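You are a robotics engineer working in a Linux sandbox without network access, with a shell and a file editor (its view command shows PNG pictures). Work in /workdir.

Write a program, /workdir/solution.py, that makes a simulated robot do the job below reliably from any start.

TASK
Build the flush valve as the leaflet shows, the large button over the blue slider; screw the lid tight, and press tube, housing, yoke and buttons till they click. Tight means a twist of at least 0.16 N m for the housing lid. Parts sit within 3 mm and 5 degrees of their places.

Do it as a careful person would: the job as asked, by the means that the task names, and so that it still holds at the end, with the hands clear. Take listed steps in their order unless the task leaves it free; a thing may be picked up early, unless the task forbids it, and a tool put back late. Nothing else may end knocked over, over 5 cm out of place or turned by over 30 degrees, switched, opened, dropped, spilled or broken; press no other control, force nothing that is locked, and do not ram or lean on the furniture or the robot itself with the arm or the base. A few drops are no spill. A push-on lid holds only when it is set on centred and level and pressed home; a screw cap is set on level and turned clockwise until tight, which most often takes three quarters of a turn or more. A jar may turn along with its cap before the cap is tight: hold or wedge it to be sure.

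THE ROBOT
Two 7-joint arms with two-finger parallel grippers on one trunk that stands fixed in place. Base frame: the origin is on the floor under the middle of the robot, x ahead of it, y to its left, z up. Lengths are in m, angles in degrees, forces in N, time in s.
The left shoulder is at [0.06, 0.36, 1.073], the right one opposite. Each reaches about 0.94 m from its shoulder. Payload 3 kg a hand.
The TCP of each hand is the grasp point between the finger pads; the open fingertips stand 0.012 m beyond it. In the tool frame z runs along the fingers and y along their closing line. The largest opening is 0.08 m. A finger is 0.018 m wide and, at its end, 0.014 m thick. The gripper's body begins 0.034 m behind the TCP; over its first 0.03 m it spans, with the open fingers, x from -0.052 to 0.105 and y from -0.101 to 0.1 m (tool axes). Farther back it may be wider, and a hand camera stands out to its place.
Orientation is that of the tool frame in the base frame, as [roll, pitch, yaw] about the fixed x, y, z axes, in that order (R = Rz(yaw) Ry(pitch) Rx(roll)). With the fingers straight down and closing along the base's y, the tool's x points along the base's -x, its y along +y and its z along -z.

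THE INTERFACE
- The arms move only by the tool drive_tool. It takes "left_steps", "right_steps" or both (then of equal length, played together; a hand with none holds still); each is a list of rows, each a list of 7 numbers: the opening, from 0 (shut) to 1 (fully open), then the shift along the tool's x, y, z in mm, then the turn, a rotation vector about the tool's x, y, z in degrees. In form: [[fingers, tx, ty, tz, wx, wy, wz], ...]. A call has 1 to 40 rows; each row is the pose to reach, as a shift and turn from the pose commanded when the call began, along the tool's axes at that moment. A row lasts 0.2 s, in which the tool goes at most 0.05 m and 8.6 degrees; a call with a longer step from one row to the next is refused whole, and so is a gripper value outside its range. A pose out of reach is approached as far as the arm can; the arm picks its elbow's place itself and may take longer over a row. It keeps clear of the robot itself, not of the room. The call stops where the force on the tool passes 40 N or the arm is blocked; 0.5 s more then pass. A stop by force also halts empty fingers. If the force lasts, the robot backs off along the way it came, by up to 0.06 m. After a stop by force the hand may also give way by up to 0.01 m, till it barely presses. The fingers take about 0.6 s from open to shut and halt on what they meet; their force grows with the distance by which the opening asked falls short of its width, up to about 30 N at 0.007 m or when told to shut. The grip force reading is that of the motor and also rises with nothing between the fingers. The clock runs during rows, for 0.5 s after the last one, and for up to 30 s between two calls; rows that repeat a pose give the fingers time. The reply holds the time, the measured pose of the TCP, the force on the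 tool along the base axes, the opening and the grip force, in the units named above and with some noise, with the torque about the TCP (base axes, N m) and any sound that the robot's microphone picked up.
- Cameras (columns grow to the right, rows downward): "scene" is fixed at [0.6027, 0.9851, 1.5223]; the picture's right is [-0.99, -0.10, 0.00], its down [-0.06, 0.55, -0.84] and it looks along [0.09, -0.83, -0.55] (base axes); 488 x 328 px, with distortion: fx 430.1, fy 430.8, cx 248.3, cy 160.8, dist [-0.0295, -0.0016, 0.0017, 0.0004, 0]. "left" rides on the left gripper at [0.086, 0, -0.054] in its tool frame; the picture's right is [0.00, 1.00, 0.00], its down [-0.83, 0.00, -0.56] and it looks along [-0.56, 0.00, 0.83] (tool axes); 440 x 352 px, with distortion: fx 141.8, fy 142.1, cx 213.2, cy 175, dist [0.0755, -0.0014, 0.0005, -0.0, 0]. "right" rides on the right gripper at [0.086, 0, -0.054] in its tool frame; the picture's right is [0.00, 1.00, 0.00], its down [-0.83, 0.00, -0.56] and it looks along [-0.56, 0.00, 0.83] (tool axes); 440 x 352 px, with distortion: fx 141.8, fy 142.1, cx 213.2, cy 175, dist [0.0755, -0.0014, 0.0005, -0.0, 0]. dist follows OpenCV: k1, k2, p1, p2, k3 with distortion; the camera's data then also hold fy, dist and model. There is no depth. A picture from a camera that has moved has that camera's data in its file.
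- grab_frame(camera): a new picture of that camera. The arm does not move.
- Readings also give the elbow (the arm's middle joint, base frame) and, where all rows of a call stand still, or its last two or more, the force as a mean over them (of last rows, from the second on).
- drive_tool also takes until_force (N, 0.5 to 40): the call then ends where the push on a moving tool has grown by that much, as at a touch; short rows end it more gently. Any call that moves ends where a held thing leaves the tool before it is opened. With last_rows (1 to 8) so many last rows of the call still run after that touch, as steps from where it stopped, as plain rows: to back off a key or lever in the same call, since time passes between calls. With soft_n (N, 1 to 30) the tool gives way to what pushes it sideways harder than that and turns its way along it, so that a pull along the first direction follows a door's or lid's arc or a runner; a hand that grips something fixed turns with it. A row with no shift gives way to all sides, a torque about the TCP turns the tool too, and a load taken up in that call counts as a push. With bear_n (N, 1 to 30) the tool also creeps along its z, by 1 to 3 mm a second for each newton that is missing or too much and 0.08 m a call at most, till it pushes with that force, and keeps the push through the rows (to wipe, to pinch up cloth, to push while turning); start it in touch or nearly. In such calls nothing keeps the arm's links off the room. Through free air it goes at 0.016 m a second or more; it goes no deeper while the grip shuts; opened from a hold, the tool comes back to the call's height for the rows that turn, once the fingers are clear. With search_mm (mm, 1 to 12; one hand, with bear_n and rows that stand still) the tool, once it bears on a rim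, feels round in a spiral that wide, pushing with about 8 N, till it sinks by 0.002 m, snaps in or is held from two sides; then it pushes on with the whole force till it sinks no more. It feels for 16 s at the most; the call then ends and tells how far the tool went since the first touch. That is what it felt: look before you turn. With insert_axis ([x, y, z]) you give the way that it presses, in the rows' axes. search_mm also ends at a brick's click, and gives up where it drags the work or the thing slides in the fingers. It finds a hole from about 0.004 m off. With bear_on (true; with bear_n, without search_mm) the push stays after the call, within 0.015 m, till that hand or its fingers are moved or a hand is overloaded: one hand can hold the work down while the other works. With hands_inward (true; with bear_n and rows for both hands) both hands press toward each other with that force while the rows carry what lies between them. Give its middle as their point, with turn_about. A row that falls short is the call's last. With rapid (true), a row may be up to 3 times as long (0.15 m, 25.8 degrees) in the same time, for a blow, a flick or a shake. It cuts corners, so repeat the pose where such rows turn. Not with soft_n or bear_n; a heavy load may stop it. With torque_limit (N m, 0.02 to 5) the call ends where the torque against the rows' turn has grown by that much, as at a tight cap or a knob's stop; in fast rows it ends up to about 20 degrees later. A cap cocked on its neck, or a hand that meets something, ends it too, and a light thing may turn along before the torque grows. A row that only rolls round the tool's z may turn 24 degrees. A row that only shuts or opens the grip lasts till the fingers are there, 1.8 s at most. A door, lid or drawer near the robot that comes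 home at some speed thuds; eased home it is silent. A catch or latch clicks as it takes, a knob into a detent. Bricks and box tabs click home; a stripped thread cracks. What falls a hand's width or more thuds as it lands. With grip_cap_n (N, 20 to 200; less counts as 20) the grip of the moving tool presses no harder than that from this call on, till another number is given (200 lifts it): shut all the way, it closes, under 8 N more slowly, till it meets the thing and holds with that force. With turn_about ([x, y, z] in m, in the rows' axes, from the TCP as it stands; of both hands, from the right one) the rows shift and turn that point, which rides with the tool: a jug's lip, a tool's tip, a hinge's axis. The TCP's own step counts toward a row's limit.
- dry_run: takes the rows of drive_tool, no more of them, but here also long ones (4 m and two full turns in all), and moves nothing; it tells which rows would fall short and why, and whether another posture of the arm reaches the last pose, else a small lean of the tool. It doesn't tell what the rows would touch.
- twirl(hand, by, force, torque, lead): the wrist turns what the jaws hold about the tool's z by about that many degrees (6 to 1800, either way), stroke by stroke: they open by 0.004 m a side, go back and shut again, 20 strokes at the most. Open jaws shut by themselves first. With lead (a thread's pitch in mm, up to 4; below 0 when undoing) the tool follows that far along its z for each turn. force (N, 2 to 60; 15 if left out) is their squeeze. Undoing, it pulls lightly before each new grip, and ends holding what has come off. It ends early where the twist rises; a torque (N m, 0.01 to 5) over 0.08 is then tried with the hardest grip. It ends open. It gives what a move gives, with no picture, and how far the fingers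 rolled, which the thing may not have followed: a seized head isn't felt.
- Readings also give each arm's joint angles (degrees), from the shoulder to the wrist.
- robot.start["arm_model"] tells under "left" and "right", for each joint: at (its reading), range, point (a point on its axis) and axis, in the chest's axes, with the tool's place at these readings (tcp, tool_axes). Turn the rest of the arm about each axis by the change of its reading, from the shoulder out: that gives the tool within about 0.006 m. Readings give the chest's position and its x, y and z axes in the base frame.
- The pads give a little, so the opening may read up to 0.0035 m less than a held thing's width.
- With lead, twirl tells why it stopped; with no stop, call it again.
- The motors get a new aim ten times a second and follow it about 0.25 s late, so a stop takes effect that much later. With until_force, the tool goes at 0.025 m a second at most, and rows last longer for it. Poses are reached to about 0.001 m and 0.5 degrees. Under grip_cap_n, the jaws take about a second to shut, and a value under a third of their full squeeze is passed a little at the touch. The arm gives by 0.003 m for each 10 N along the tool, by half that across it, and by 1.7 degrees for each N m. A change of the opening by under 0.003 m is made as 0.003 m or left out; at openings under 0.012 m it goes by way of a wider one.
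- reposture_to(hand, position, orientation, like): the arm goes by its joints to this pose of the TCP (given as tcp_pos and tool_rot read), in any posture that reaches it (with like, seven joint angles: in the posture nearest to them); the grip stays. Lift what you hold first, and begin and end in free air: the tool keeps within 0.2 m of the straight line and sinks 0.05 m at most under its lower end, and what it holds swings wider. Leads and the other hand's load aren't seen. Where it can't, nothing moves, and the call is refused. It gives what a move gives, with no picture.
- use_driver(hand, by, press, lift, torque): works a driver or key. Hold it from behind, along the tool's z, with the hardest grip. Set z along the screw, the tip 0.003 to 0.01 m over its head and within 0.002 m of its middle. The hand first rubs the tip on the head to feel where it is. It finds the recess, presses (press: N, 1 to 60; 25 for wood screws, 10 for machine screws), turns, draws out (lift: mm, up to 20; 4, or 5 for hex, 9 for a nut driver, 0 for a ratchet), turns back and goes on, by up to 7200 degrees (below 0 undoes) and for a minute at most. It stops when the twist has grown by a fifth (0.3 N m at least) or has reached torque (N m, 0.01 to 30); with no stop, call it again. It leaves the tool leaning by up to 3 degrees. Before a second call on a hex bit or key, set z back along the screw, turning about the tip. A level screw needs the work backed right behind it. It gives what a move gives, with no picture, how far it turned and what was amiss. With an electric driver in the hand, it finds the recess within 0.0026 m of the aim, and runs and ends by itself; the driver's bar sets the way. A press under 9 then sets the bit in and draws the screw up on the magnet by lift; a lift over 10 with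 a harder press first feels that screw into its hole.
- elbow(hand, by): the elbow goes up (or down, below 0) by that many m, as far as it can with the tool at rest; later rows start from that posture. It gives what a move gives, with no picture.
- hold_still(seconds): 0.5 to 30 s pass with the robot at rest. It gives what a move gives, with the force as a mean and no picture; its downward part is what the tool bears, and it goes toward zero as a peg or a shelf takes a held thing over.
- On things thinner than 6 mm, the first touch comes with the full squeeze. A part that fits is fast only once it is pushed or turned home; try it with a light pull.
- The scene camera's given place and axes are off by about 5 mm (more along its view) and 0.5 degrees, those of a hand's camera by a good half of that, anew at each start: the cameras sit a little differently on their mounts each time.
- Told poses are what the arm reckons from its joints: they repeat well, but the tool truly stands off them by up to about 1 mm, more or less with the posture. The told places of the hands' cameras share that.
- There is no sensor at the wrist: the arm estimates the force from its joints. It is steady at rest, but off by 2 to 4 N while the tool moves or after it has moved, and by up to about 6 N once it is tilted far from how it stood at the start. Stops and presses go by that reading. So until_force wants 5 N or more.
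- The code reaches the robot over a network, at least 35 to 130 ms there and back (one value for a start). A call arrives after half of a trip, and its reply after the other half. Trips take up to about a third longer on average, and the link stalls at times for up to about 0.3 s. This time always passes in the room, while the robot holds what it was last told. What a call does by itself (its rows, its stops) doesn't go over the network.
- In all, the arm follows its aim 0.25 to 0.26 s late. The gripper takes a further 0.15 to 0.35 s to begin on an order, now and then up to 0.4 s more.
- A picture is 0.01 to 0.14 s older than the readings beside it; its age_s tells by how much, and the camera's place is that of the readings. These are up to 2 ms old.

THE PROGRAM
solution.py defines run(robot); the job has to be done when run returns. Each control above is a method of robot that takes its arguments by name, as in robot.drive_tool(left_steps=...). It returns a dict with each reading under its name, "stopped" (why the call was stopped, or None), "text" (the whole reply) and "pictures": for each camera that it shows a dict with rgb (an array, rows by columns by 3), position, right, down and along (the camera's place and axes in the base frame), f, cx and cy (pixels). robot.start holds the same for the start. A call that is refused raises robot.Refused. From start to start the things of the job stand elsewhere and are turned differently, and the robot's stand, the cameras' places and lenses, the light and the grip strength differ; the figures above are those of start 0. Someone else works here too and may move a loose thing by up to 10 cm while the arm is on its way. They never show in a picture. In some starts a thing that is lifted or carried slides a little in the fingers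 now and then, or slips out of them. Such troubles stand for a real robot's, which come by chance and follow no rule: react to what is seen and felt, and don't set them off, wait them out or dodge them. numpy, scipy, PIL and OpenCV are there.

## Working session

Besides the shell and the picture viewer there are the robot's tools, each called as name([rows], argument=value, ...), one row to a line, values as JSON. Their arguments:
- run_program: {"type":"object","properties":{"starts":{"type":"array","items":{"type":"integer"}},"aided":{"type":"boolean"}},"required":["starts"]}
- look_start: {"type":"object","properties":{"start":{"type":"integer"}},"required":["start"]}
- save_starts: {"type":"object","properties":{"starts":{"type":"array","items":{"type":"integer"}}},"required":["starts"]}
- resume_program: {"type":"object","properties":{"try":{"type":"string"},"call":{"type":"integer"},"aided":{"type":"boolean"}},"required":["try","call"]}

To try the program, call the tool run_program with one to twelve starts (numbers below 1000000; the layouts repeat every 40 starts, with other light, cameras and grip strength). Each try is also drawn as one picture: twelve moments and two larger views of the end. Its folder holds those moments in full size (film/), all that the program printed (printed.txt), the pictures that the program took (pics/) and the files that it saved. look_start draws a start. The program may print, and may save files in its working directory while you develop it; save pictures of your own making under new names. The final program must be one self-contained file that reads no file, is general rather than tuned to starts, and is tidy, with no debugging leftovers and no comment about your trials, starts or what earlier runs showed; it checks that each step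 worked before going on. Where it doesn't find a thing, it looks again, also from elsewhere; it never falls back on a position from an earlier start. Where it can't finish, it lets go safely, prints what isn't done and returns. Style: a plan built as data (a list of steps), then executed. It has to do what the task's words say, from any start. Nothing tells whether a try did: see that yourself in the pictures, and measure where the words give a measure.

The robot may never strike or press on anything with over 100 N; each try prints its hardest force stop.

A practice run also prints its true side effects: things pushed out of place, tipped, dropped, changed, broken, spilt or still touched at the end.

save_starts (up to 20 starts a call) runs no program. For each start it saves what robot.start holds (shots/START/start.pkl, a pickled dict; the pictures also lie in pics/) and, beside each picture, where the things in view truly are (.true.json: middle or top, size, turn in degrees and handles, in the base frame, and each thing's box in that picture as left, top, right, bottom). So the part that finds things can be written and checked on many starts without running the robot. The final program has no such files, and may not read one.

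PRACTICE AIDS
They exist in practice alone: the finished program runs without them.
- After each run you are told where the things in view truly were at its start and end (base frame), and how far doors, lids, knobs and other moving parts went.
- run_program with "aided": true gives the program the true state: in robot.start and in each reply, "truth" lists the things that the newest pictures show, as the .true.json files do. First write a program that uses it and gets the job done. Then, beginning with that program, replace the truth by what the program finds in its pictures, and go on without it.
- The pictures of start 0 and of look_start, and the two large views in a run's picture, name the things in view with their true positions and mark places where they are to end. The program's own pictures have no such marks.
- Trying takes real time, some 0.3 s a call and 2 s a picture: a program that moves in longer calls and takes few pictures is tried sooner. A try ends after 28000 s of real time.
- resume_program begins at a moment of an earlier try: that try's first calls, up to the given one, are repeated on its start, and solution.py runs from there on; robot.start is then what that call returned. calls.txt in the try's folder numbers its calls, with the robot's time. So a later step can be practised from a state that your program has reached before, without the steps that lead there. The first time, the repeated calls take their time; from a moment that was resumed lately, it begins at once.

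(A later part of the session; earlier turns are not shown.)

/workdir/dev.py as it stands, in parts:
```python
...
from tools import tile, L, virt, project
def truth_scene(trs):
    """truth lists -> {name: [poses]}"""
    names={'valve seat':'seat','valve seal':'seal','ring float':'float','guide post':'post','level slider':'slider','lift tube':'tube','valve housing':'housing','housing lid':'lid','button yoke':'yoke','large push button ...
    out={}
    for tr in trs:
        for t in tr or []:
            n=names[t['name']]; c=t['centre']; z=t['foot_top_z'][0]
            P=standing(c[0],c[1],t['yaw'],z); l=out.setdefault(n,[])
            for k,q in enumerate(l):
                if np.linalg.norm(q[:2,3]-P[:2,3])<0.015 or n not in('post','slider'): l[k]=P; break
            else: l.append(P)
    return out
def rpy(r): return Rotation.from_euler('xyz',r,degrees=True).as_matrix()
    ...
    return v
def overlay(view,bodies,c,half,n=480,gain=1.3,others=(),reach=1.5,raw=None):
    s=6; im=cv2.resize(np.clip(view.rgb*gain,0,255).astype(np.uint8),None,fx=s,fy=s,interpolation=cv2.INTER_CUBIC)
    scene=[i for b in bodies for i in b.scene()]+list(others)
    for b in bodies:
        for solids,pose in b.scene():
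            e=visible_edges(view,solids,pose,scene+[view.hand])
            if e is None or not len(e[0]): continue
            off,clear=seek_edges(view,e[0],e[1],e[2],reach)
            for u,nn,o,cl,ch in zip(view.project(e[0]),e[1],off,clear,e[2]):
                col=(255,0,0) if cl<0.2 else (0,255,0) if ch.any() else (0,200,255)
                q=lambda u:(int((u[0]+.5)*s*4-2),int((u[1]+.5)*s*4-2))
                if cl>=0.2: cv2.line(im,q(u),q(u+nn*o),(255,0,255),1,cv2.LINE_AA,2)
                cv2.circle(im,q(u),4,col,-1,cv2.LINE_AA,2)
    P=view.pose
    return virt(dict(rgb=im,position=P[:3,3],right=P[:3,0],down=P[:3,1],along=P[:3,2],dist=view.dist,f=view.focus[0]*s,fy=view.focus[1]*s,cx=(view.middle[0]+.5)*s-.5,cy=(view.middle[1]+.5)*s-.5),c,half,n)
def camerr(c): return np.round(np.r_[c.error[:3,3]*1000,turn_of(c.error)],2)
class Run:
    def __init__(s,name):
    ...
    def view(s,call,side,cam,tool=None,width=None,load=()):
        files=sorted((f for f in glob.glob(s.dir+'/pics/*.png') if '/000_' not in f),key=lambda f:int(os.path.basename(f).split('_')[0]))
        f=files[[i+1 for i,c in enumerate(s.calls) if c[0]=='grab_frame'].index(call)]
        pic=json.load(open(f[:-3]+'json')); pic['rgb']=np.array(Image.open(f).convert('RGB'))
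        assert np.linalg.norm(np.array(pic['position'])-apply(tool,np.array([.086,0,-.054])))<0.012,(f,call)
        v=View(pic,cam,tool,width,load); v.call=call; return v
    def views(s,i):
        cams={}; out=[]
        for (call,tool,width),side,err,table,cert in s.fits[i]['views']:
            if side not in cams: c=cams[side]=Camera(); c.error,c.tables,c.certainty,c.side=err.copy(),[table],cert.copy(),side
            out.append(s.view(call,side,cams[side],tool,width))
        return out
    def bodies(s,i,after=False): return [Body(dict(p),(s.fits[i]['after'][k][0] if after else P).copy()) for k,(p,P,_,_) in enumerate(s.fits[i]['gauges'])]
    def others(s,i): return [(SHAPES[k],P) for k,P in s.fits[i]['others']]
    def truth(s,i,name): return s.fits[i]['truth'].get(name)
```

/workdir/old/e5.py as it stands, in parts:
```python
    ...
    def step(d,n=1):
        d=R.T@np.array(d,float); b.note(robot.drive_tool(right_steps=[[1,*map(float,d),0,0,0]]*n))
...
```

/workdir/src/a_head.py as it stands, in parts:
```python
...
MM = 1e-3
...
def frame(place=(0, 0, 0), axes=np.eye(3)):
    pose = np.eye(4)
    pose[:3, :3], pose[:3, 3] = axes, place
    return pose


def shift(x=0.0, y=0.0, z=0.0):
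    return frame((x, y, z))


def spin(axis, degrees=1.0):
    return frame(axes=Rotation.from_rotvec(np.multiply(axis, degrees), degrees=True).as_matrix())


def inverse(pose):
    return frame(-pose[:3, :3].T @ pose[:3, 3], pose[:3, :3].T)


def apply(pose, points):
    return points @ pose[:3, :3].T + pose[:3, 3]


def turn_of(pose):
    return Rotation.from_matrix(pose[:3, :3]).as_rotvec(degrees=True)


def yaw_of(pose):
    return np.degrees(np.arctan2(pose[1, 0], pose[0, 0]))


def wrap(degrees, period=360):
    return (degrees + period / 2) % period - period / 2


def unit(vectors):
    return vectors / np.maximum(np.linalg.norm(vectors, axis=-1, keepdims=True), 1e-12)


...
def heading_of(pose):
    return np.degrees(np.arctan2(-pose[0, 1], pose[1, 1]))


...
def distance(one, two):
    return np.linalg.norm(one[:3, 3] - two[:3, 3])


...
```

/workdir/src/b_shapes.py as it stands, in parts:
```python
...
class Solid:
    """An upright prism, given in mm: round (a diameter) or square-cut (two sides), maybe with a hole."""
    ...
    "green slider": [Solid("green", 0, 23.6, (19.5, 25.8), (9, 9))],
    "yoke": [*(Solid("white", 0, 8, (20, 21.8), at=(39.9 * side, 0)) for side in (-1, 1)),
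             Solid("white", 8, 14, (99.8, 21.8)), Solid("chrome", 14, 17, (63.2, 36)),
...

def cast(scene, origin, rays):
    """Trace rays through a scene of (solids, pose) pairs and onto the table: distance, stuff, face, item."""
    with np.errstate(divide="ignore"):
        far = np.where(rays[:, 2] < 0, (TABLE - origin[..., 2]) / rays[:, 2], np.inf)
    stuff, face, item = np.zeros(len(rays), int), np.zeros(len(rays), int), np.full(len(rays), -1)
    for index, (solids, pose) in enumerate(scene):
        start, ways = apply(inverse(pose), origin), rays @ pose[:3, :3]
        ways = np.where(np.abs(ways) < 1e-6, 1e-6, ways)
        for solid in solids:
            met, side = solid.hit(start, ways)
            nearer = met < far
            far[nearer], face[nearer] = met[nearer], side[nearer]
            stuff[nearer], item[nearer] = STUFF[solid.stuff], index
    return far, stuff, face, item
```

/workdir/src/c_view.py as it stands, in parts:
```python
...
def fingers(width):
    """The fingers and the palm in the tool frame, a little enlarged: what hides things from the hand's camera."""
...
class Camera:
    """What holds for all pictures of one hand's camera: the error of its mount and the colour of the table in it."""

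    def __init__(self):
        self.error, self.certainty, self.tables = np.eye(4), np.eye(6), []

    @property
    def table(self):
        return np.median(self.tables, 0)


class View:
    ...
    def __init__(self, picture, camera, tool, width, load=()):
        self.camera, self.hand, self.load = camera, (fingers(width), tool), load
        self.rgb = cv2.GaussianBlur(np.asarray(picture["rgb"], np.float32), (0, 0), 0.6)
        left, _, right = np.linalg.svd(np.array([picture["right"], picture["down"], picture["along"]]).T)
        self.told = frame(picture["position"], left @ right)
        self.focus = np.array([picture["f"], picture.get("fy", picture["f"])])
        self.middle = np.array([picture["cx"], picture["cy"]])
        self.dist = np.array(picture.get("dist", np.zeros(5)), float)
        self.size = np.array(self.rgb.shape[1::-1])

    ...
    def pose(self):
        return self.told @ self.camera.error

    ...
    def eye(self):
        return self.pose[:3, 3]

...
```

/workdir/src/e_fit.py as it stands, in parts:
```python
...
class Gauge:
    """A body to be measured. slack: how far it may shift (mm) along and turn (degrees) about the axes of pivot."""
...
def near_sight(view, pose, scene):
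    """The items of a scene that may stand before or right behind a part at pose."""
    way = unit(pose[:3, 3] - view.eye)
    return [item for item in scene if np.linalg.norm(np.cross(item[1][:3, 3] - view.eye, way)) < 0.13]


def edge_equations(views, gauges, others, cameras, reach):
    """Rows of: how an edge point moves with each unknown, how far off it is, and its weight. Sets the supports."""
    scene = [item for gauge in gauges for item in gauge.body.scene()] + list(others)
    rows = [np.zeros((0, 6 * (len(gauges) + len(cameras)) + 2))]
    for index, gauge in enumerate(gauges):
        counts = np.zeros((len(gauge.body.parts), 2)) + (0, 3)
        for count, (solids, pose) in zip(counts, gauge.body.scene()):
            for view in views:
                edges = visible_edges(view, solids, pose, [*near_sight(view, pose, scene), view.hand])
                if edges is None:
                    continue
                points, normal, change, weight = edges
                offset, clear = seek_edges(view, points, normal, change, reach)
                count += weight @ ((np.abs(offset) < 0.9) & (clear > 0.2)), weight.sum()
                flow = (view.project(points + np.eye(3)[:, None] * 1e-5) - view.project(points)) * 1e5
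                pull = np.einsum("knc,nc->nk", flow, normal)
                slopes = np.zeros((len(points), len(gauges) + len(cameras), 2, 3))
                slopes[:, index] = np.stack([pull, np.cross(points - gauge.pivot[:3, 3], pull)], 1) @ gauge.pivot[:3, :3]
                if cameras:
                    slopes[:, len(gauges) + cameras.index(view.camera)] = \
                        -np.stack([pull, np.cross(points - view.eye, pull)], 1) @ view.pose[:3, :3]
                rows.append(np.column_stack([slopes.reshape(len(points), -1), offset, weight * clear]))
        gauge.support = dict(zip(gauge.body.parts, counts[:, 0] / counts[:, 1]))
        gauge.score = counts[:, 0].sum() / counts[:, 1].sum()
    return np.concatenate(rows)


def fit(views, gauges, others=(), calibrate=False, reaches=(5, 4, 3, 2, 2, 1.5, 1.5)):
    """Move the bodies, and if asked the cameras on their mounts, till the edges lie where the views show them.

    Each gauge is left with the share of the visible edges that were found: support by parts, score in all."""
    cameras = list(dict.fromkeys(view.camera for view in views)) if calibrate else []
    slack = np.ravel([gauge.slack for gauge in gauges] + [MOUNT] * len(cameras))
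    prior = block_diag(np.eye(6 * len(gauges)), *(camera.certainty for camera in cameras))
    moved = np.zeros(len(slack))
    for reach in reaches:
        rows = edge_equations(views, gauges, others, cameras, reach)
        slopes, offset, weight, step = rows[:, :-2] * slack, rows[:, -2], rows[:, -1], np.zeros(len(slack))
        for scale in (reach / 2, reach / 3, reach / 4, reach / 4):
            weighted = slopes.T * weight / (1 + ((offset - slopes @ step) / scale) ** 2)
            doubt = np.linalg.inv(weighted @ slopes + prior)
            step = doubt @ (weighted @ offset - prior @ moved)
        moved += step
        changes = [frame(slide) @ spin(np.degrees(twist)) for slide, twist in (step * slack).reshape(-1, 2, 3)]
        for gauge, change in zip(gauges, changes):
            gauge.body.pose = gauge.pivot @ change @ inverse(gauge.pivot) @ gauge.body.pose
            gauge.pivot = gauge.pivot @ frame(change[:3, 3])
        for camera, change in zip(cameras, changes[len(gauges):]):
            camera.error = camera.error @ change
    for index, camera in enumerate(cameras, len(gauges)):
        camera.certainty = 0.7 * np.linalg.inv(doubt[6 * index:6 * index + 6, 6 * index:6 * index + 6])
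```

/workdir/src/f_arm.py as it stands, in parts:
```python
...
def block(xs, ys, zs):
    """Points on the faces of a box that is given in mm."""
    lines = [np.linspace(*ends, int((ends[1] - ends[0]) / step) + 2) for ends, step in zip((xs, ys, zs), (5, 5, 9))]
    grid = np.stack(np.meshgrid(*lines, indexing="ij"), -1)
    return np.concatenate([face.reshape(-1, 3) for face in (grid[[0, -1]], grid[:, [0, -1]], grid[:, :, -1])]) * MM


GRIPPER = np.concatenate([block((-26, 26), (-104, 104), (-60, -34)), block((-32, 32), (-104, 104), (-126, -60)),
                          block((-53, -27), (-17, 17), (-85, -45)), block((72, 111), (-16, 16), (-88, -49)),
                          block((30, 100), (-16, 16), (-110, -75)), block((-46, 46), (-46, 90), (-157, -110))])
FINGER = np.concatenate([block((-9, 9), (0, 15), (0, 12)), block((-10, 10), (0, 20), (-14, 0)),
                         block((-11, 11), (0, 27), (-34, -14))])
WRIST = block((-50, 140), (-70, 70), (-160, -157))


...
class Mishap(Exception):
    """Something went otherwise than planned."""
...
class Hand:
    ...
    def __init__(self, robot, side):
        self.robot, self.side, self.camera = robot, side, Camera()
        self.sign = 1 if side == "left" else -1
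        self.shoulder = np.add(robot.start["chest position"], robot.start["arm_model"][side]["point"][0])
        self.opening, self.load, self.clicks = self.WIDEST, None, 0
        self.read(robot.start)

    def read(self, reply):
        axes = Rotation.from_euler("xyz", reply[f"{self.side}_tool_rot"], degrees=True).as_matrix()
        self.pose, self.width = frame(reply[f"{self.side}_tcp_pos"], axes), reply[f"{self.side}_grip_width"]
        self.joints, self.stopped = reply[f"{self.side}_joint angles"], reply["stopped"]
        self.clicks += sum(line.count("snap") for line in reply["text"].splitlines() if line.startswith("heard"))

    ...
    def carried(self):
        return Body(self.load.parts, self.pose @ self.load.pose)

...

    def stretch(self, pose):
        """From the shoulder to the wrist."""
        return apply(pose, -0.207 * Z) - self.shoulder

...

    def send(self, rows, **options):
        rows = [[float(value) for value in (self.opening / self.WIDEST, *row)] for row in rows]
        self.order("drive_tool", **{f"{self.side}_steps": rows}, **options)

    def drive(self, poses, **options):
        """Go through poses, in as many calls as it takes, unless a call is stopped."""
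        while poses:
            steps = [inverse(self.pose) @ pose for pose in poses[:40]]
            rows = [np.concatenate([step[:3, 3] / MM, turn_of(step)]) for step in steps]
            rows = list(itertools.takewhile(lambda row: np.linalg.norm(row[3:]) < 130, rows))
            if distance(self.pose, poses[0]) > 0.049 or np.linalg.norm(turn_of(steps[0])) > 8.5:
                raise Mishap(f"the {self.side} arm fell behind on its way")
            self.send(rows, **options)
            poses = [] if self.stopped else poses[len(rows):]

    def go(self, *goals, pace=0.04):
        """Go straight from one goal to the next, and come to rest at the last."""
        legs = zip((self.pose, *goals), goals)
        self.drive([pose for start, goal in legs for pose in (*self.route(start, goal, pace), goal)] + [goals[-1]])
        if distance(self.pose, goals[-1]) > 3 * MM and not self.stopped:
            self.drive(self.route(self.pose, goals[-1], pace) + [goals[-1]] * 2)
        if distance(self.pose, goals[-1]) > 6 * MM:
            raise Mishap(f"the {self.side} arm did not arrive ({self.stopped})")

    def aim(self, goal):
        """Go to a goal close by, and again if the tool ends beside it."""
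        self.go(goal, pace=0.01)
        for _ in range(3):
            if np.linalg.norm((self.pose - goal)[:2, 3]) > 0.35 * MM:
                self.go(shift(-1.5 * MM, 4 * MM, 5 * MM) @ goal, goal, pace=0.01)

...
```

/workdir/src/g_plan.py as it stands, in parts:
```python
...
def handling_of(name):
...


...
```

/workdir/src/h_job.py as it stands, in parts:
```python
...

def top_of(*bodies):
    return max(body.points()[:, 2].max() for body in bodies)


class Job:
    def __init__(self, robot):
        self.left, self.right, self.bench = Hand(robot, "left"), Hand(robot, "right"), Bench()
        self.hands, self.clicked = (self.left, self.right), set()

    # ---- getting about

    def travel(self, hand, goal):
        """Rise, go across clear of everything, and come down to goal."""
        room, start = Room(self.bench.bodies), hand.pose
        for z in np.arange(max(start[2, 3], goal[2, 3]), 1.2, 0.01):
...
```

```bash
cd /workdir; cat runs/022_start58/pics/004_left.json; echo; cat > t8.py <<'E'
from dev import *
np.set_printoptions(linewidth=200,precision=2,suppress=True)
for run in ('022_start58','022_start55','022_start57','022_start54','022_start59','022_start60'):
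    r=Run(run); seen={}
    for i,f in enumerate(r.fits):
        for (call,tool,width),side,*_ in f['views']:
            if side=='right' and call not in seen:
                v=r.view(call,side,Camera(),tool,width); seen[call]=(tool,v.told)
    A=np.vstack([np.hstack([t[:3,:3],np.eye(3)[:,:2]]) for t,c in seen.values()]); b=np.concatenate([(c-t)[:3,3] for t,c in seen.values()])
    x=np.linalg.lstsq(A,b,rcond=None)[0]; res=(b-A@x).reshape(-1,3)*1000
    print(run,x*1000,'res sd',res.std(0),'max',np.abs(res).max(0))
    R=np.array([turn_of(inverse(t)@c@inverse(inverse(seen[min(seen)][0])@seen[min(seen)][1])) for t,c in seen.values()]); print('   rot sd',R.std(0))
    if run.endswith('58'):
        for (k,(t,c)),e in list(zip(seen.items(),res))[:24]: print(k,t[:3,3],round(heading_of(t)),(inverse(t)@c)[:3,3]*1000,e)
E
python3 t8.py
```

```text
{"position": [0.6725, 0.0669, 1.0051], "right": [-0.9503, 0.3112, 0.0004], "down": [0.2584, 0.7885, 0.5582], "along": [0.1733, 0.5307, -0.8297], "f": 141.8, "cx": 213.2, "cy": 175.0, "fy": 142.1, "dist": [0.0755, -0.0014, 0.0005, -0.0, 0], "model": "radial", "age_s": 0.045}
022_start58 [ 86.22   0.   -54.14  -0.92   0.86] res sd [0.15 0.15 0.17] max [0.38 0.43 0.46]
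   rot sd [0.04 0.04 0.03]
13 [ 0.7  -0.1   0.95] -68 [ 87.06  -0.53 -54.3 ] [ 0.11 -0.27  0.16]
15 [ 0.7  -0.1   0.95] 22 [ 86.74   1.46 -54.11] [-0.12  0.3  -0.04]
17 [ 0.7  -0.1   0.95] 112 [ 84.88   0.54 -54.  ] [-0.09  0.18 -0.14]
19 [ 0.7  -0.1   0.95] -158 [ 85.78  -1.15 -54.  ] [ 0.07  0.04 -0.14]
22 [ 0.72 -0.33  0.95] -177 [ 85.43  -0.94 -54.05] [ 0.08  0.04 -0.09]
24 [ 0.72 -0.33  0.95] 93 [ 85.05   0.82 -54.15] [0.04 0.27 0.01]
26 [ 0.72 -0.33  0.95] 3 [ 87.05   0.9  -53.95] [ 0.05  0.01 -0.19]
28 [ 0.72 -0.33  0.95] -87 [ 87.33  -0.55 -54.06] [ 0.31  0.23 -0.09]
30 [ 0.73 -0.04  0.81] -49 [ 87.54  -0.22 -53.99] [-0.11  0.01 -0.14]
32 [ 0.73 -0.04  0.81] 71 [ 85.91   1.14 -54.15] [-0.06 -0.19  0.01]
34 [ 0.73 -0.04  0.81] -169 [ 85.62  -0.85 -54.35] [ 0.17 -0.13  0.21]
36 [0.6  0.07 0.84] 120 [ 84.91   0.53 -54.2 ] [-0.19  0.01  0.06]
38 [0.6  0.06 0.78] 120 [ 85.11   0.35 -53.95] [ 0.05 -0.07 -0.19]
42 [0.6  0.07 0.76] 120 [ 84.93   0.3  -54.  ] [ 0.01  0.11 -0.14]
45 [ 0.73 -0.04  0.81] 108 [ 85.21   0.99 -54.39] [-0.34 -0.19  0.26]
54 [ 0.73 -0.04  0.82] -169 [ 85.59  -0.95 -54.  ] [ 0.13 -0.03 -0.14]
56 [ 0.73 -0.04  0.82] 71 [ 85.73   1.33 -54.1 ] [-0.17  0.04 -0.04]
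58 [ 0.73 -0.04  0.82] -49 [ 87.65  -0.15 -54.2 ] [-0.13  0.13  0.06]
60 [ 0.81 -0.23  0.93] -51 [ 87.46  -0.23 -54.2 ] [-0.05 -0.04  0.06]
62 [ 0.81 -0.23  0.88] -51 [ 87.6   -0.24 -54.2 ] [-0.15  0.06  0.06]
66 [ 0.81 -0.23  0.84] -51 [ 87.48  -0.08 -53.9 ] [ 0.05  0.06 -0.24]
69 [ 0.73 -0.04  0.88] -28 [ 87.61   0.44 -54.14] [-0.1   0.18  0.01]
77 [ 0.73 -0.04  0.9 ] -49 [ 87.6   -0.19 -54.05] [-0.13  0.07 -0.09]
79 [ 0.73 -0.04  0.9 ] 71 [ 85.85   1.08 -53.95] [ 0.02 -0.15 -0.19]
022_start55 [ 86.2   -0.01 -54.12   0.76   0.76] res sd [0.17 0.15 0.17] max [0.49 0.38 0.43]
   rot sd [0.07 0.08 0.03]
022_start57 [ 86.22  -0.   -54.11   0.37   1.11] res sd [0.14 0.14 0.15] max [0.32 0.36 0.44]
   rot sd [0.04 0.04 0.03]
022_start54 [ 86.22   0.02 -54.13  -0.01  -0.79] res sd [0.16 0.17 0.16] max [0.39 0.48 0.44]
   rot sd [0.06 0.06 0.03]
022_start59 [ 86.2    0.   -54.13  -0.28  -0.92] res sd [0.15 0.17 0.17] max [0.41 0.56 0.62]
   rot sd [0.06 0.06 0.03]
022_start60 [ 86.21  -0.04 -54.13  -0.18  -0.77] res sd [0.15 0.16 0.16] max [0.42 0.47 0.53]
   rot sd [0.06 0.06 0.03]
```

```bash
cd /workdir; cp -r src old/src1; python3 - <<'E'
import re
p='src/c_view.py'; s=open(p).read()
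s=s.replace('''    """What holds for all pictures of one hand's camera: the error of its mount and the colour of the table in it."""

    def __init__(self):
        self.error, self.certainty, self.tables = np.eye(4), np.eye(6), []
''','''    """What holds for all pictures of one hand's camera: its pose on the tool and the colour of the table in it."""

    def __init__(self, picture, tool):
        left, _, right = np.linalg.svd(np.array([picture["right"], picture["down"], picture["along"]]).T)
        self.mount, self.certainty, self.tables = inverse(tool) @ frame(picture["position"], left @ right), np.eye(6), []
''')
s=s.replace('''        self.camera, self.hand, self.load = camera, (fingers(width), tool), load
''','''        self.camera, self.tool, self.hand, self.load = camera, tool, (fingers(width), tool), load
''')
s=s.replace('''        left, _, right = np.linalg.svd(np.array([picture["right"], picture["down"], picture["along"]]).T)
        self.told = frame(picture["position"], left @ right)
''','')
s=s.replace("return self.told @ self.camera.error","return self.tool @ self.camera.mount")
open(p,'w').write(s)
p='src/e_fit.py'; s=open(p).read()
s=s.replace("camera.error = camera.error @ change","camera.mount = camera.mount @ change")
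s=s.replace("[*near_sight(view, pose, scene), view.hand]","[*near_sight(view, pose, scene), *view.load, view.hand]")
open(p,'w').write(s)
p='src/b_shapes.py'; s=open(p).read()
s=s.replace('Solid("white", 0, 8, (20, 21.8), at=(39.9 * side, 0))','Solid("white", 0, 8, (20, 21.8), (8.4, 8.4), at=(39.9 * side, 0))')
open(p,'w').write(s)
p='dev.py'; s=open(p).read()
s=s[:s.index('def truth_scene')]+'def rpy(r): return Rotation.from_euler("xyz",r,degrees=True).as_matrix()\n'+s[s.index('def overlay'):]
s=s.replace('''def camerr(c): return np.round(np.r_[c.error[:3,3]*1000,turn_of(c.error)],2)
''','')
s=s.replace('''    def views(s,i):
        cams={}; out=[]
        for (call,tool,width),side,err,table,cert in s.fits[i]['views']:
            if side not in cams: c=cams[side]=Camera(); c.error,c.tables,c.certainty,c.side=err.copy(),[table],cert.copy(),side
''','''    def camera(s,side):
        st=s.rec['start']; c=Camera(json.load(open(s.dir+f'/pics/000_{side}.json')),frame(st[side+'_tcp_pos'],rpy(st[side+'_tool_rot']))); c.side=side; return c
    def views(s,i,cams=None):
        cams={} if cams is None else cams; out=[]
        for (call,tool,width),side,err,table,cert in s.fits[i]['views']:
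            if side not in cams:
                c=cams[side]=s.camera(side); c.tables=[table]
                if np.linalg.norm(err[:3,3])>0.05: c.mount,c.certainty=err.copy(),cert.copy()
''')
open(p,'w').write(s)
E
cat > t8.py <<'E'
from dev import *
np.set_printoptions(linewidth=200,precision=2,suppress=True)
# replay: calibrate on the survey and the multi-view fits, then compare with the truth
for run in ('022_start58','022_start55','022_start57','022_start54','022_start59','022_start60'):
    r=Run(run); cams={}; old=[];new=[]; held=[]
    for i,f in enumerate(r.fits):
        parts,P,slack,piv=f['gauges'][0]
        if f['kw'].get('calibrate'):
            vs=r.views(i,cams); gs=[]
            for b,(p,P,sl,piv) in zip(r.bodies(i),f['gauges']):
                g=Gauge(b); g.slack=sl; g.pivot=piv.copy(); gs.append(g)
            fit(vs,gs,r.others(i),calibrate=True)
            if len(vs)==3:
                t=np.array(r.truth(i,'seat')[0]['centre'][:2]); old.append(f['after'][0][0][:2,3]-t); new.append(gs[0].body.pose[:2,3]-t)
        elif len(f['views'])==1 and np.linalg.norm(piv-f['views'][0][0][1])<1e-6 and f['views'][0][0][0] not in [h[0] for h in held]:
            vs=r.views(i,cams); n=next(iter(parts)); g=Gauge(r.bodies(i)[0],(2,2,1,0.2,1,0),piv.copy()); fit(vs,[g],r.others(i),reaches=(3,2,1.5,1.5))
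            held.append((vs[0].call,n[:5],round(float((inverse(piv)@g.body.pose@shift(z=handling_of(n).height*MM))[1,3]*1000),1),int(f['after'][0][1]*100),int(g.score*100)))
    print(run,'old',np.mean(old,0)*1000,'new',np.mean(new,0)*1000,'mount',cams['right'].mount[:3,3]*1000)
    print('   ',[h[1:] for h in held])
E
python3 t8.py
```

```text
022_start58 old [-0.81  0.52] new [ 0.17 -0.35] mount [ 85.79   4.06 -53.88]
    [('seal', -0.4, 49, 52), ('seal', -0.7, 49, 45), ('tube', 0.1, 65, 70), ('tube', 0.1, 68, 70), ('float', 0.1, 63, 86), ('float', 0.1, 79, 90), ('housi', 0.5, 65, 66), ('housi', 0.1, 57, 57), ('housi', 0.2, 55, 56), ('lid', -0.1, 69, 90), ('lid', 0.0, 71, 77), ('post ', 0.3, 75, 82), ('post ', 0.2, 7, 82), ('post ', -0.2, 88, 95), ('post ', -0.4, 19, 91), ('post ', -0.2, 95, 94), ('post ', -0.3, 11, 85), ('post ', -0.0, 61, 92), ('post ', 0.1, 8, 82), ('post ', -0.2, 93, 95), ('post ', -0.3, 14, 88), ('post ', -0.2, 94, 94), ('post ', -0.3, 17, 90), ('post ', 0.2, 82, 91), ('post ', -0.2, 13, 87), ('post ', -0.2, 91, 95), ('post ', -0.2, 13, 88)]
022_start55 old [0.08 1.86] new [-0.53  0.83] mount [ 88.13   0.34 -59.92]
    [('small', 0.5, 73, 90), ('seal', 0.3, 57, 55), ('seal', 0.2, 41, 46), ('tube', 0.1, 74, 80), ('tube', 0.1, 71, 70), ('float', -0.3, 69, 76), ('float', 0.1, 65, 85), ('housi', 0.1, 66, 66), ('housi', 0.2, 52, 49), ('lid', 0.2, 70, 73), ('lid', -0.2, 53, 72), ('lid', 0.4, 45, 42), ('post ', 0.2, 81, 80), ('post ', 0.2, 71, 75), ('post ', -0.5, 82, 81), ('post ', -0.3, 93, 93), ('blue ', -0.1, 79, 76), ('blue ', 0.3, 51, 58), ('green', 0.0, 58, 89), ('green', -0.0, 65, 83), ('yoke', 0.1, 75, 81), ('yoke', 0.1, 55, 75), ('large', 0.1, 53, 56), ('large', -0.1, 38, 41), ('small', 0.0, 80, 92), ('small', -0.0, 75, 82)]
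022_start57 old [0.15 1.3 ] new [-0.07  0.17] mount [ 86.36  -3.64 -55.66]
    [('blue ', 0.4, 54, 90), ('seal', 0.1, 44, 44), ('seal', 0.9, 41, 48), ('tube', 0.1, 67, 76), ('tube', 0.0, 72, 70), ('float', -0.3, 54, 69), ('float', 0.0, 72, 76), ('housi', 0.1, 60, 61), ('housi', 0.1, 58, 59), ('lid', 0.3, 66, 65), ('lid', 0.2, 56, 60), ('post ', 0.1, 87, 76), ('post ', 0.1, 28, 92), ('post ', 0.1, 96, 94), ('post ', 0.2, 19, 93)]
022_start54 old [-0.45  0.25] new [-0.24  1.05] mount [ 85.33  -0.2  -51.38]
    [('seal', 1.3, 50, 56), ('seal', 0.1, 48, 49), ('tube', 0.1, 63, 66), ('tube', 0.1, 61, 68), ('float', -0.0, 63, 82), ('float', 0.1, 80, 83), ('housi', 0.2, 64, 66), ('housi', 0.1, 52, 56), ('lid', 0.2, 71, 73), ('lid', 0.1, 70, 68), ('lid', -0.1, 50, 48), ('post ', -0.1, 86, 84), ('post ', 0.0, 88, 87), ('post ', -0.1, 83, 83), ('post ', 0.1, 91, 92), ('blue ', -0.1, 85, 88), ('blue ', 0.0, 82, 83), ('green', 0.0, 86, 86), ('green', -0.1, 74, 87), ('yoke', 0.1, 83, 83), ('yoke', 0.1, 84, 83), ('large', 1.5, 44, 56), ('large', -0.3, 60, 61), ('small', -0.0, 73, 79), ('small', -0.0, 89, 90)]
022_start59 old [ 0.38 -1.95] new [ 0.63 -0.86] mount [ 82.09   1.72 -49.86]
    [('seal', -0.6, 38, 45), ('seal', 0.4, 26, 31), ('seal', -0.4, 45, 50), ('seal', -0.6, 41, 42), ('tube', 0.3, 70, 71), ('tube', 0.3, 67, 73), ('float', 0.2, 74, 72), ('float', 0.2, 75, 76), ('housi', 0.2, 66, 66), ('housi', 0.2, 60, 61), ('lid', 0.3, 71, 74), ('lid', 0.4, 76, 70), ('lid', 0.1, 64, 63), ('post ', 0.2, 69, 72), ('post ', 0.2, 83, 83), ('post ', 0.1, 78, 79), ('post ', 0.2, 90, 90), ('blue ', 0.2, 91, 90), ('blue ', 0.2, 60, 75), ('green', 0.1, 92, 90), ('green', 0.1, 71, 75), ('yoke', 0.2, 81, 81), ('yoke', 0.2, 75, 79), ('large', 0.3, 42, 48), ('large', 0.4, 46, 34), ('small', 0.2, 81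, 91), ('small', 0.2, 56, 68)]
022_start60 old [-0.3  -0.23] new [-0.1   0.35] mount [ 82.16   2.62 -52.44]
    [('seal', -0.2, 46, 49), ('seal', 1.0, 45, 49), ('tube', 0.1, 88, 90), ('tube', 0.3, 86, 86), ('float', 0.2, 65, 67), ('float', 0.1, 73, 73), ('housi', 0.1, 68, 69), ('housi', 0.1, 61, 62), ('lid', -0.2, 78, 81), ('lid', 0.1, 69, 68), ('post ', 0.1, 85, 86), ('post ', 0.1, 91, 91), ('post ', 0.1, 82, 83), ('post ', -0.1, 90, 89), ('post ', -0.1, 93, 93), ('blue ', 0.1, 71, 81), ('blue ', -0.1, 71, 72), ('green', 0.0, 85, 94), ('green', -0.0, 91, 92), ('yoke', 0.1, 90, 90), ('yoke', 0.1, 85, 84), ('large', -0.1, 57, 66), ('large', -0.0, 35, 36), ('small', -0.0, 86, 87), ('small', -0.0, 86, 86)]
```

```bash
cd /workdir; python3 - <<'E'
p='src/f_arm.py'; s=open(p).read()
s=s.replace('''WRIST = block((-50, 140), (-70, 70), (-160, -157))
''','''WRIST = np.concatenate([block((-30, 140), (-45, 45), (-160, -157)), Solid("hand", -265, -157, 104).points[::4],
                        Solid("hand", -265, -157, 140, at=(88, 0)).points[::4]])
''')
s=s.replace('''        self.robot, self.side, self.camera = robot, side, Camera()
''','''        self.robot, self.side = robot, side
''')
s=s.replace('''        self.read(robot.start)

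''','''        self.read(robot.start)
        self.camera = Camera(robot.start["pictures"][side], self.pose)

''')
old=s[s.index('    def stretch(self, pose):'):s.index('    def send(self, rows')]
new='''    def outward(self, pose):
        """The level direction from the shoulder to the wrist."""
        return unit((apply(pose, -0.207 * Z) - self.shoulder) * (1, 1, 0))

    def wrist(self, pose):
        """The tool's frame, turned so that its x points to the side on which the forearm joins."""
        x, y, _ = (0.58 * Z - self.outward(pose)) @ pose[:3, :3]
        return pose @ spin(Z, np.degrees(np.arctan2(y, x)))

    def swing(self, pose):
        """How far the last joint is from the middle of its range, anticlockwise as seen from above."""
        return wrap(yaw_of(inverse(pose) @ self.wrist(pose)) + 45 * self.sign)

    def spare_reach(self, pose):
        return 0.712 - np.linalg.norm(apply(self.wrist(pose), np.array([0.088, 0, -0.207])) - self.shoulder)

    def reaches(self, pose):
        return self.spare_reach(pose) > 0 and abs(self.swing(pose)) <= self.SWING

    def within_reach(self, pose):
        """The pose, drawn toward the shoulder as far as it takes."""
        while self.spare_reach(pose) < -2 * MM:
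            pose = frame(-2 * MM * self.outward(pose)) @ pose
        return pose

    def bulk(self, pose, opening):
        """Points on the gripper and the wrist, were the tool at pose."""
        finger = FINGER + Y * opening / 2
        return np.vstack([apply(pose, np.vstack([GRIPPER, finger, finger * (1, -1, 1)])), apply(self.wrist(pose), WRIST)])

    def sag(self):
        """How far the load can slide down in the fingers without leaving them."""
        return min(top_of(self.carried()) - self.pose[2, 3] + 0.012, 0.03) if self.load else 0.0

    def sweeps(self, pose):
        """Points on the hand as it is now and on its load, were the tool at pose."""
        load = apply(pose, self.load.points()[::2]) - Z * self.sag() if self.load else np.zeros((0, 3))
        return np.vstack([self.bulk(pose, max(self.width, self.opening)), load])

    def route(self, start, goal, pace=0.035):
        """Poses a row apart from start to goal, turning the way that the last joint allows."""
        headings = [bearing(self.outward(pose)) - 45 * self.sign + self.swing(pose) for pose in (start, goal)]
        headings[1] += 360 * round((bearing(self.outward(start)) - bearing(self.outward(goal))) / 360)
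        tilts = [frame(axes=(spin(Z, -heading) @ pose)[:3, :3]) for heading, pose in zip(headings, (start, goal))]
        turn, tip = headings[1] - headings[0], turn_of(inverse(tilts[0]) @ tilts[1])
        count = int(max(distance(start, goal) / pace, (abs(turn) + np.linalg.norm(tip)) / 7.5)) + 1
        return [self.within_reach(frame(start[:3, 3] + share * (goal - start)[:3, 3]) @ spin(Z, headings[0] + share * turn)
                                  @ tilts[0] @ spin(tip, share)) for share in np.arange(1, count) / count] + [goal]

'''
new=new.replace("        headings[1] += 360 * round((bearing(self.outward(start)) - bearing(self.outward(goal))) / 360)\n","")
s=s.replace(old,new)
old=s[s.index('    def drive(self, poses'):s.index('    def aim(self, goal')]
new='''    def drive(self, poses, **options):
        """Go through poses, in as many calls as it takes, unless a call is stopped or the arm falls behind."""
        while poses and distance(self.pose, poses[0]) < 0.049 and np.linalg.norm(turn_of(inverse(self.pose) @ poses[0])) < 8.5:
            steps = [inverse(self.pose) @ pose for pose in poses[:40]]
            rows = [np.concatenate([step[:3, 3] / MM, turn_of(step)]) for step in steps]
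            rows = list(itertools.takewhile(lambda row: np.linalg.norm(row[3:]) < 130, rows))
            self.send(rows, **options)
            poses = [] if self.stopped else poses[len(rows):]

    def go(self, *goals, pace=0.035):
        """Go straight from one goal to the next, and come to rest at the last."""
        def away():
            return max(distance(self.pose, goals[-1]) / MM, np.linalg.norm(turn_of(inverse(self.pose) @ goals[-1])))

        for _ in range(3):
            legs = zip((self.pose, *goals), goals)
            self.drive([pose for start, goal in legs for pose in (*self.route(start, goal, pace), goal)] + [goals[-1]])
            if away() < 3 or self.stopped:
                break
            goals = goals[-2:] if away() > 10 else goals[-1:]
        if away() > 6:
            raise Mishap(f"the {self.side} arm did not arrive ({self.stopped})")

'''
s=s.replace(old,new)
open(p,'w').write(s)

p='src/a_head.py'; s=open(p).read()
s=s.replace('''def yaw_of(pose):
    return np.degrees(np.arctan2(pose[1, 0], pose[0, 0]))
''','''def bearing(vector):
    return np.degrees(np.arctan2(vector[1], vector[0]))


def yaw_of(pose):
    return bearing(pose[:, 0])
''')
s=s.replace("    return np.degrees(np.arctan2(-pose[0, 1], pose[1, 1]))","    return wrap(bearing(pose[:, 1]) - 90)")
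s=s.replace('''def spin(axis, degrees=1.0):
    return frame(axes=Rotation.from_rotvec(np.multiply(axis, degrees), degrees=True).as_matrix())
''','''def spin(axis, degrees=1.0):
    return frame(axes=cv2.Rodrigues(np.radians(np.multiply(axis, degrees), dtype=float))[0])
''')
open(p,'w').write(s)
p='src/f_arm.py'; s=open(p).read()
s=s.replace('''        x, y, _ = (0.58 * Z - self.outward(pose)) @ pose[:3, :3]
        return pose @ spin(Z, np.degrees(np.arctan2(y, x)))
''','''        return pose @ spin(Z, bearing((0.58 * Z - self.outward(pose)) @ pose[:3, :3]))
''')
open(p,'w').write(s)
p='src/b_shapes.py'; s=open(p).read()
s=s.replace('''def cast(scene''','''def top_of(*bodies):
    return max(body.points()[:, 2].max() for body in bodies)


def foot_of(body):
    return body.points()[:, 2].min()


def middle_of(body):
    points = body.points()
    return (points.min(0) + points.max(0)) / 2


def cast(scene''')
open(p,'w').write(s)
E
```

```text
(no output)
```

```bash
cd /workdir; for s in 54 55 59 60; do awk '/^INSERT/{p=$2" "$3; sub(/ cpu.*/,"",p); printf "\n%s: ",p; on=1} /^VERIFY/{on=0} on&&/until_force|bear_n/{match($0,/p\[[^]]*\]/); z=substr($0,RSTART,RLENGTH); sub(/.*, /,"",z); sub(/\]/,"",z); match($0,/until_force.: [0-9]+|search/); f=substr($0,RSTART,RLENGTH); sub(/.*: /,"",f); printf "%s@%s%s ", z,f,($0~/snap/?"*":"")}' runs/022_start$s/trace.txt; echo; done
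```

```text
seal: 0.7918@7 0.7918@7 
tube: 0.8581@7 0.858@7 0.8571@26* 
float: 0.8447@7 
housing: 0.8729@7 0.8479@7 0.848@7 0.8469@30* 
lid: 0.8763@7 0.8763@7 
post #1: 0.873@7 0.873@7 
post #2: 0.8865@7 0.8865@7 0.8865@7 0.8864@7 0.874@7 0.8739@7 
blue slider: 0.8538@7 
green slider: 0.8546@7 
yoke: 0.8948@7 0.8937@7* 0.8935@25 
large button: 0.916@7* 0.916@20 
small button: 0.9153@7* 0.9154@20 

seal: 0.7923@7 0.7919@7 
tube: 0.8578@7 0.858@7 0.8568@26* 
float: 0.8454@7 
housing: 0.8743@7 0.8474@7 0.8475@7 0.8461@30* 
lid: 0.8779@7 0.8759@7 0.8759@7 
post #1: 0.8974@7 0.8859@7 0.8857@7 
post #2: 0.8741@7 0.8741@7 
blue slider: 0.8529@7 
green slider: 0.8534@7 
yoke: 0.8944@7 0.8932@7* 0.8934@25 
large button: 0.9224@7 0.9167@7 0.9157@7* 0.9157@20 
small button: 0.9227@7 0.9171@7 0.9168@7 0.9158@20* 

seal: 0.7585@6 0.7585@6 0.7581@8 
seal: 0.792@7 0.792@7 
tube: 0.8579@7 0.8581@7 0.8568@26* 
float: 0.845@7 
housing: 0.8721@7 0.847@7 0.8471@7 0.8455@30* 
lid: 0.8757@7 0.8757@7 
post #1: 0.8864@7 0.8741@7 0.8738@7 
post #2: 0.8749@7 0.8748@7 
blue slider: 0.854@7 
green slider: 0.8533@7 
yoke: 0.8943@7 0.8933@7* 0.8931@25 
large button: 0.9218@7 0.9158@7* 0.9159@20 
small button: 0.9153@7* 0.9154@20 

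seal: 0.7916@7 0.7915@7 
tube: 0.8585@7 0.8587@7 0.8574@26* 
float: 0.8448@7 
housing: 0.8751@7 0.8476@7 0.8476@7 0.8462@30* 
lid: 0.8786@7 0.8787@7 
post #1: 0.8736@7 0.8736@7 
post #2: 0.8108@6 0.8105@6 0.8105@8 
post #2: 0.8746@7 0.8745@7 
blue slider: 0.8553@7 
green slider: 0.8535@7 
yoke: 0.8945@7 0.894@7 0.8929@25* 
large button: 0.9187@7 0.9156@20* 
small button: 0.9159@7* 0.9159@20 
```

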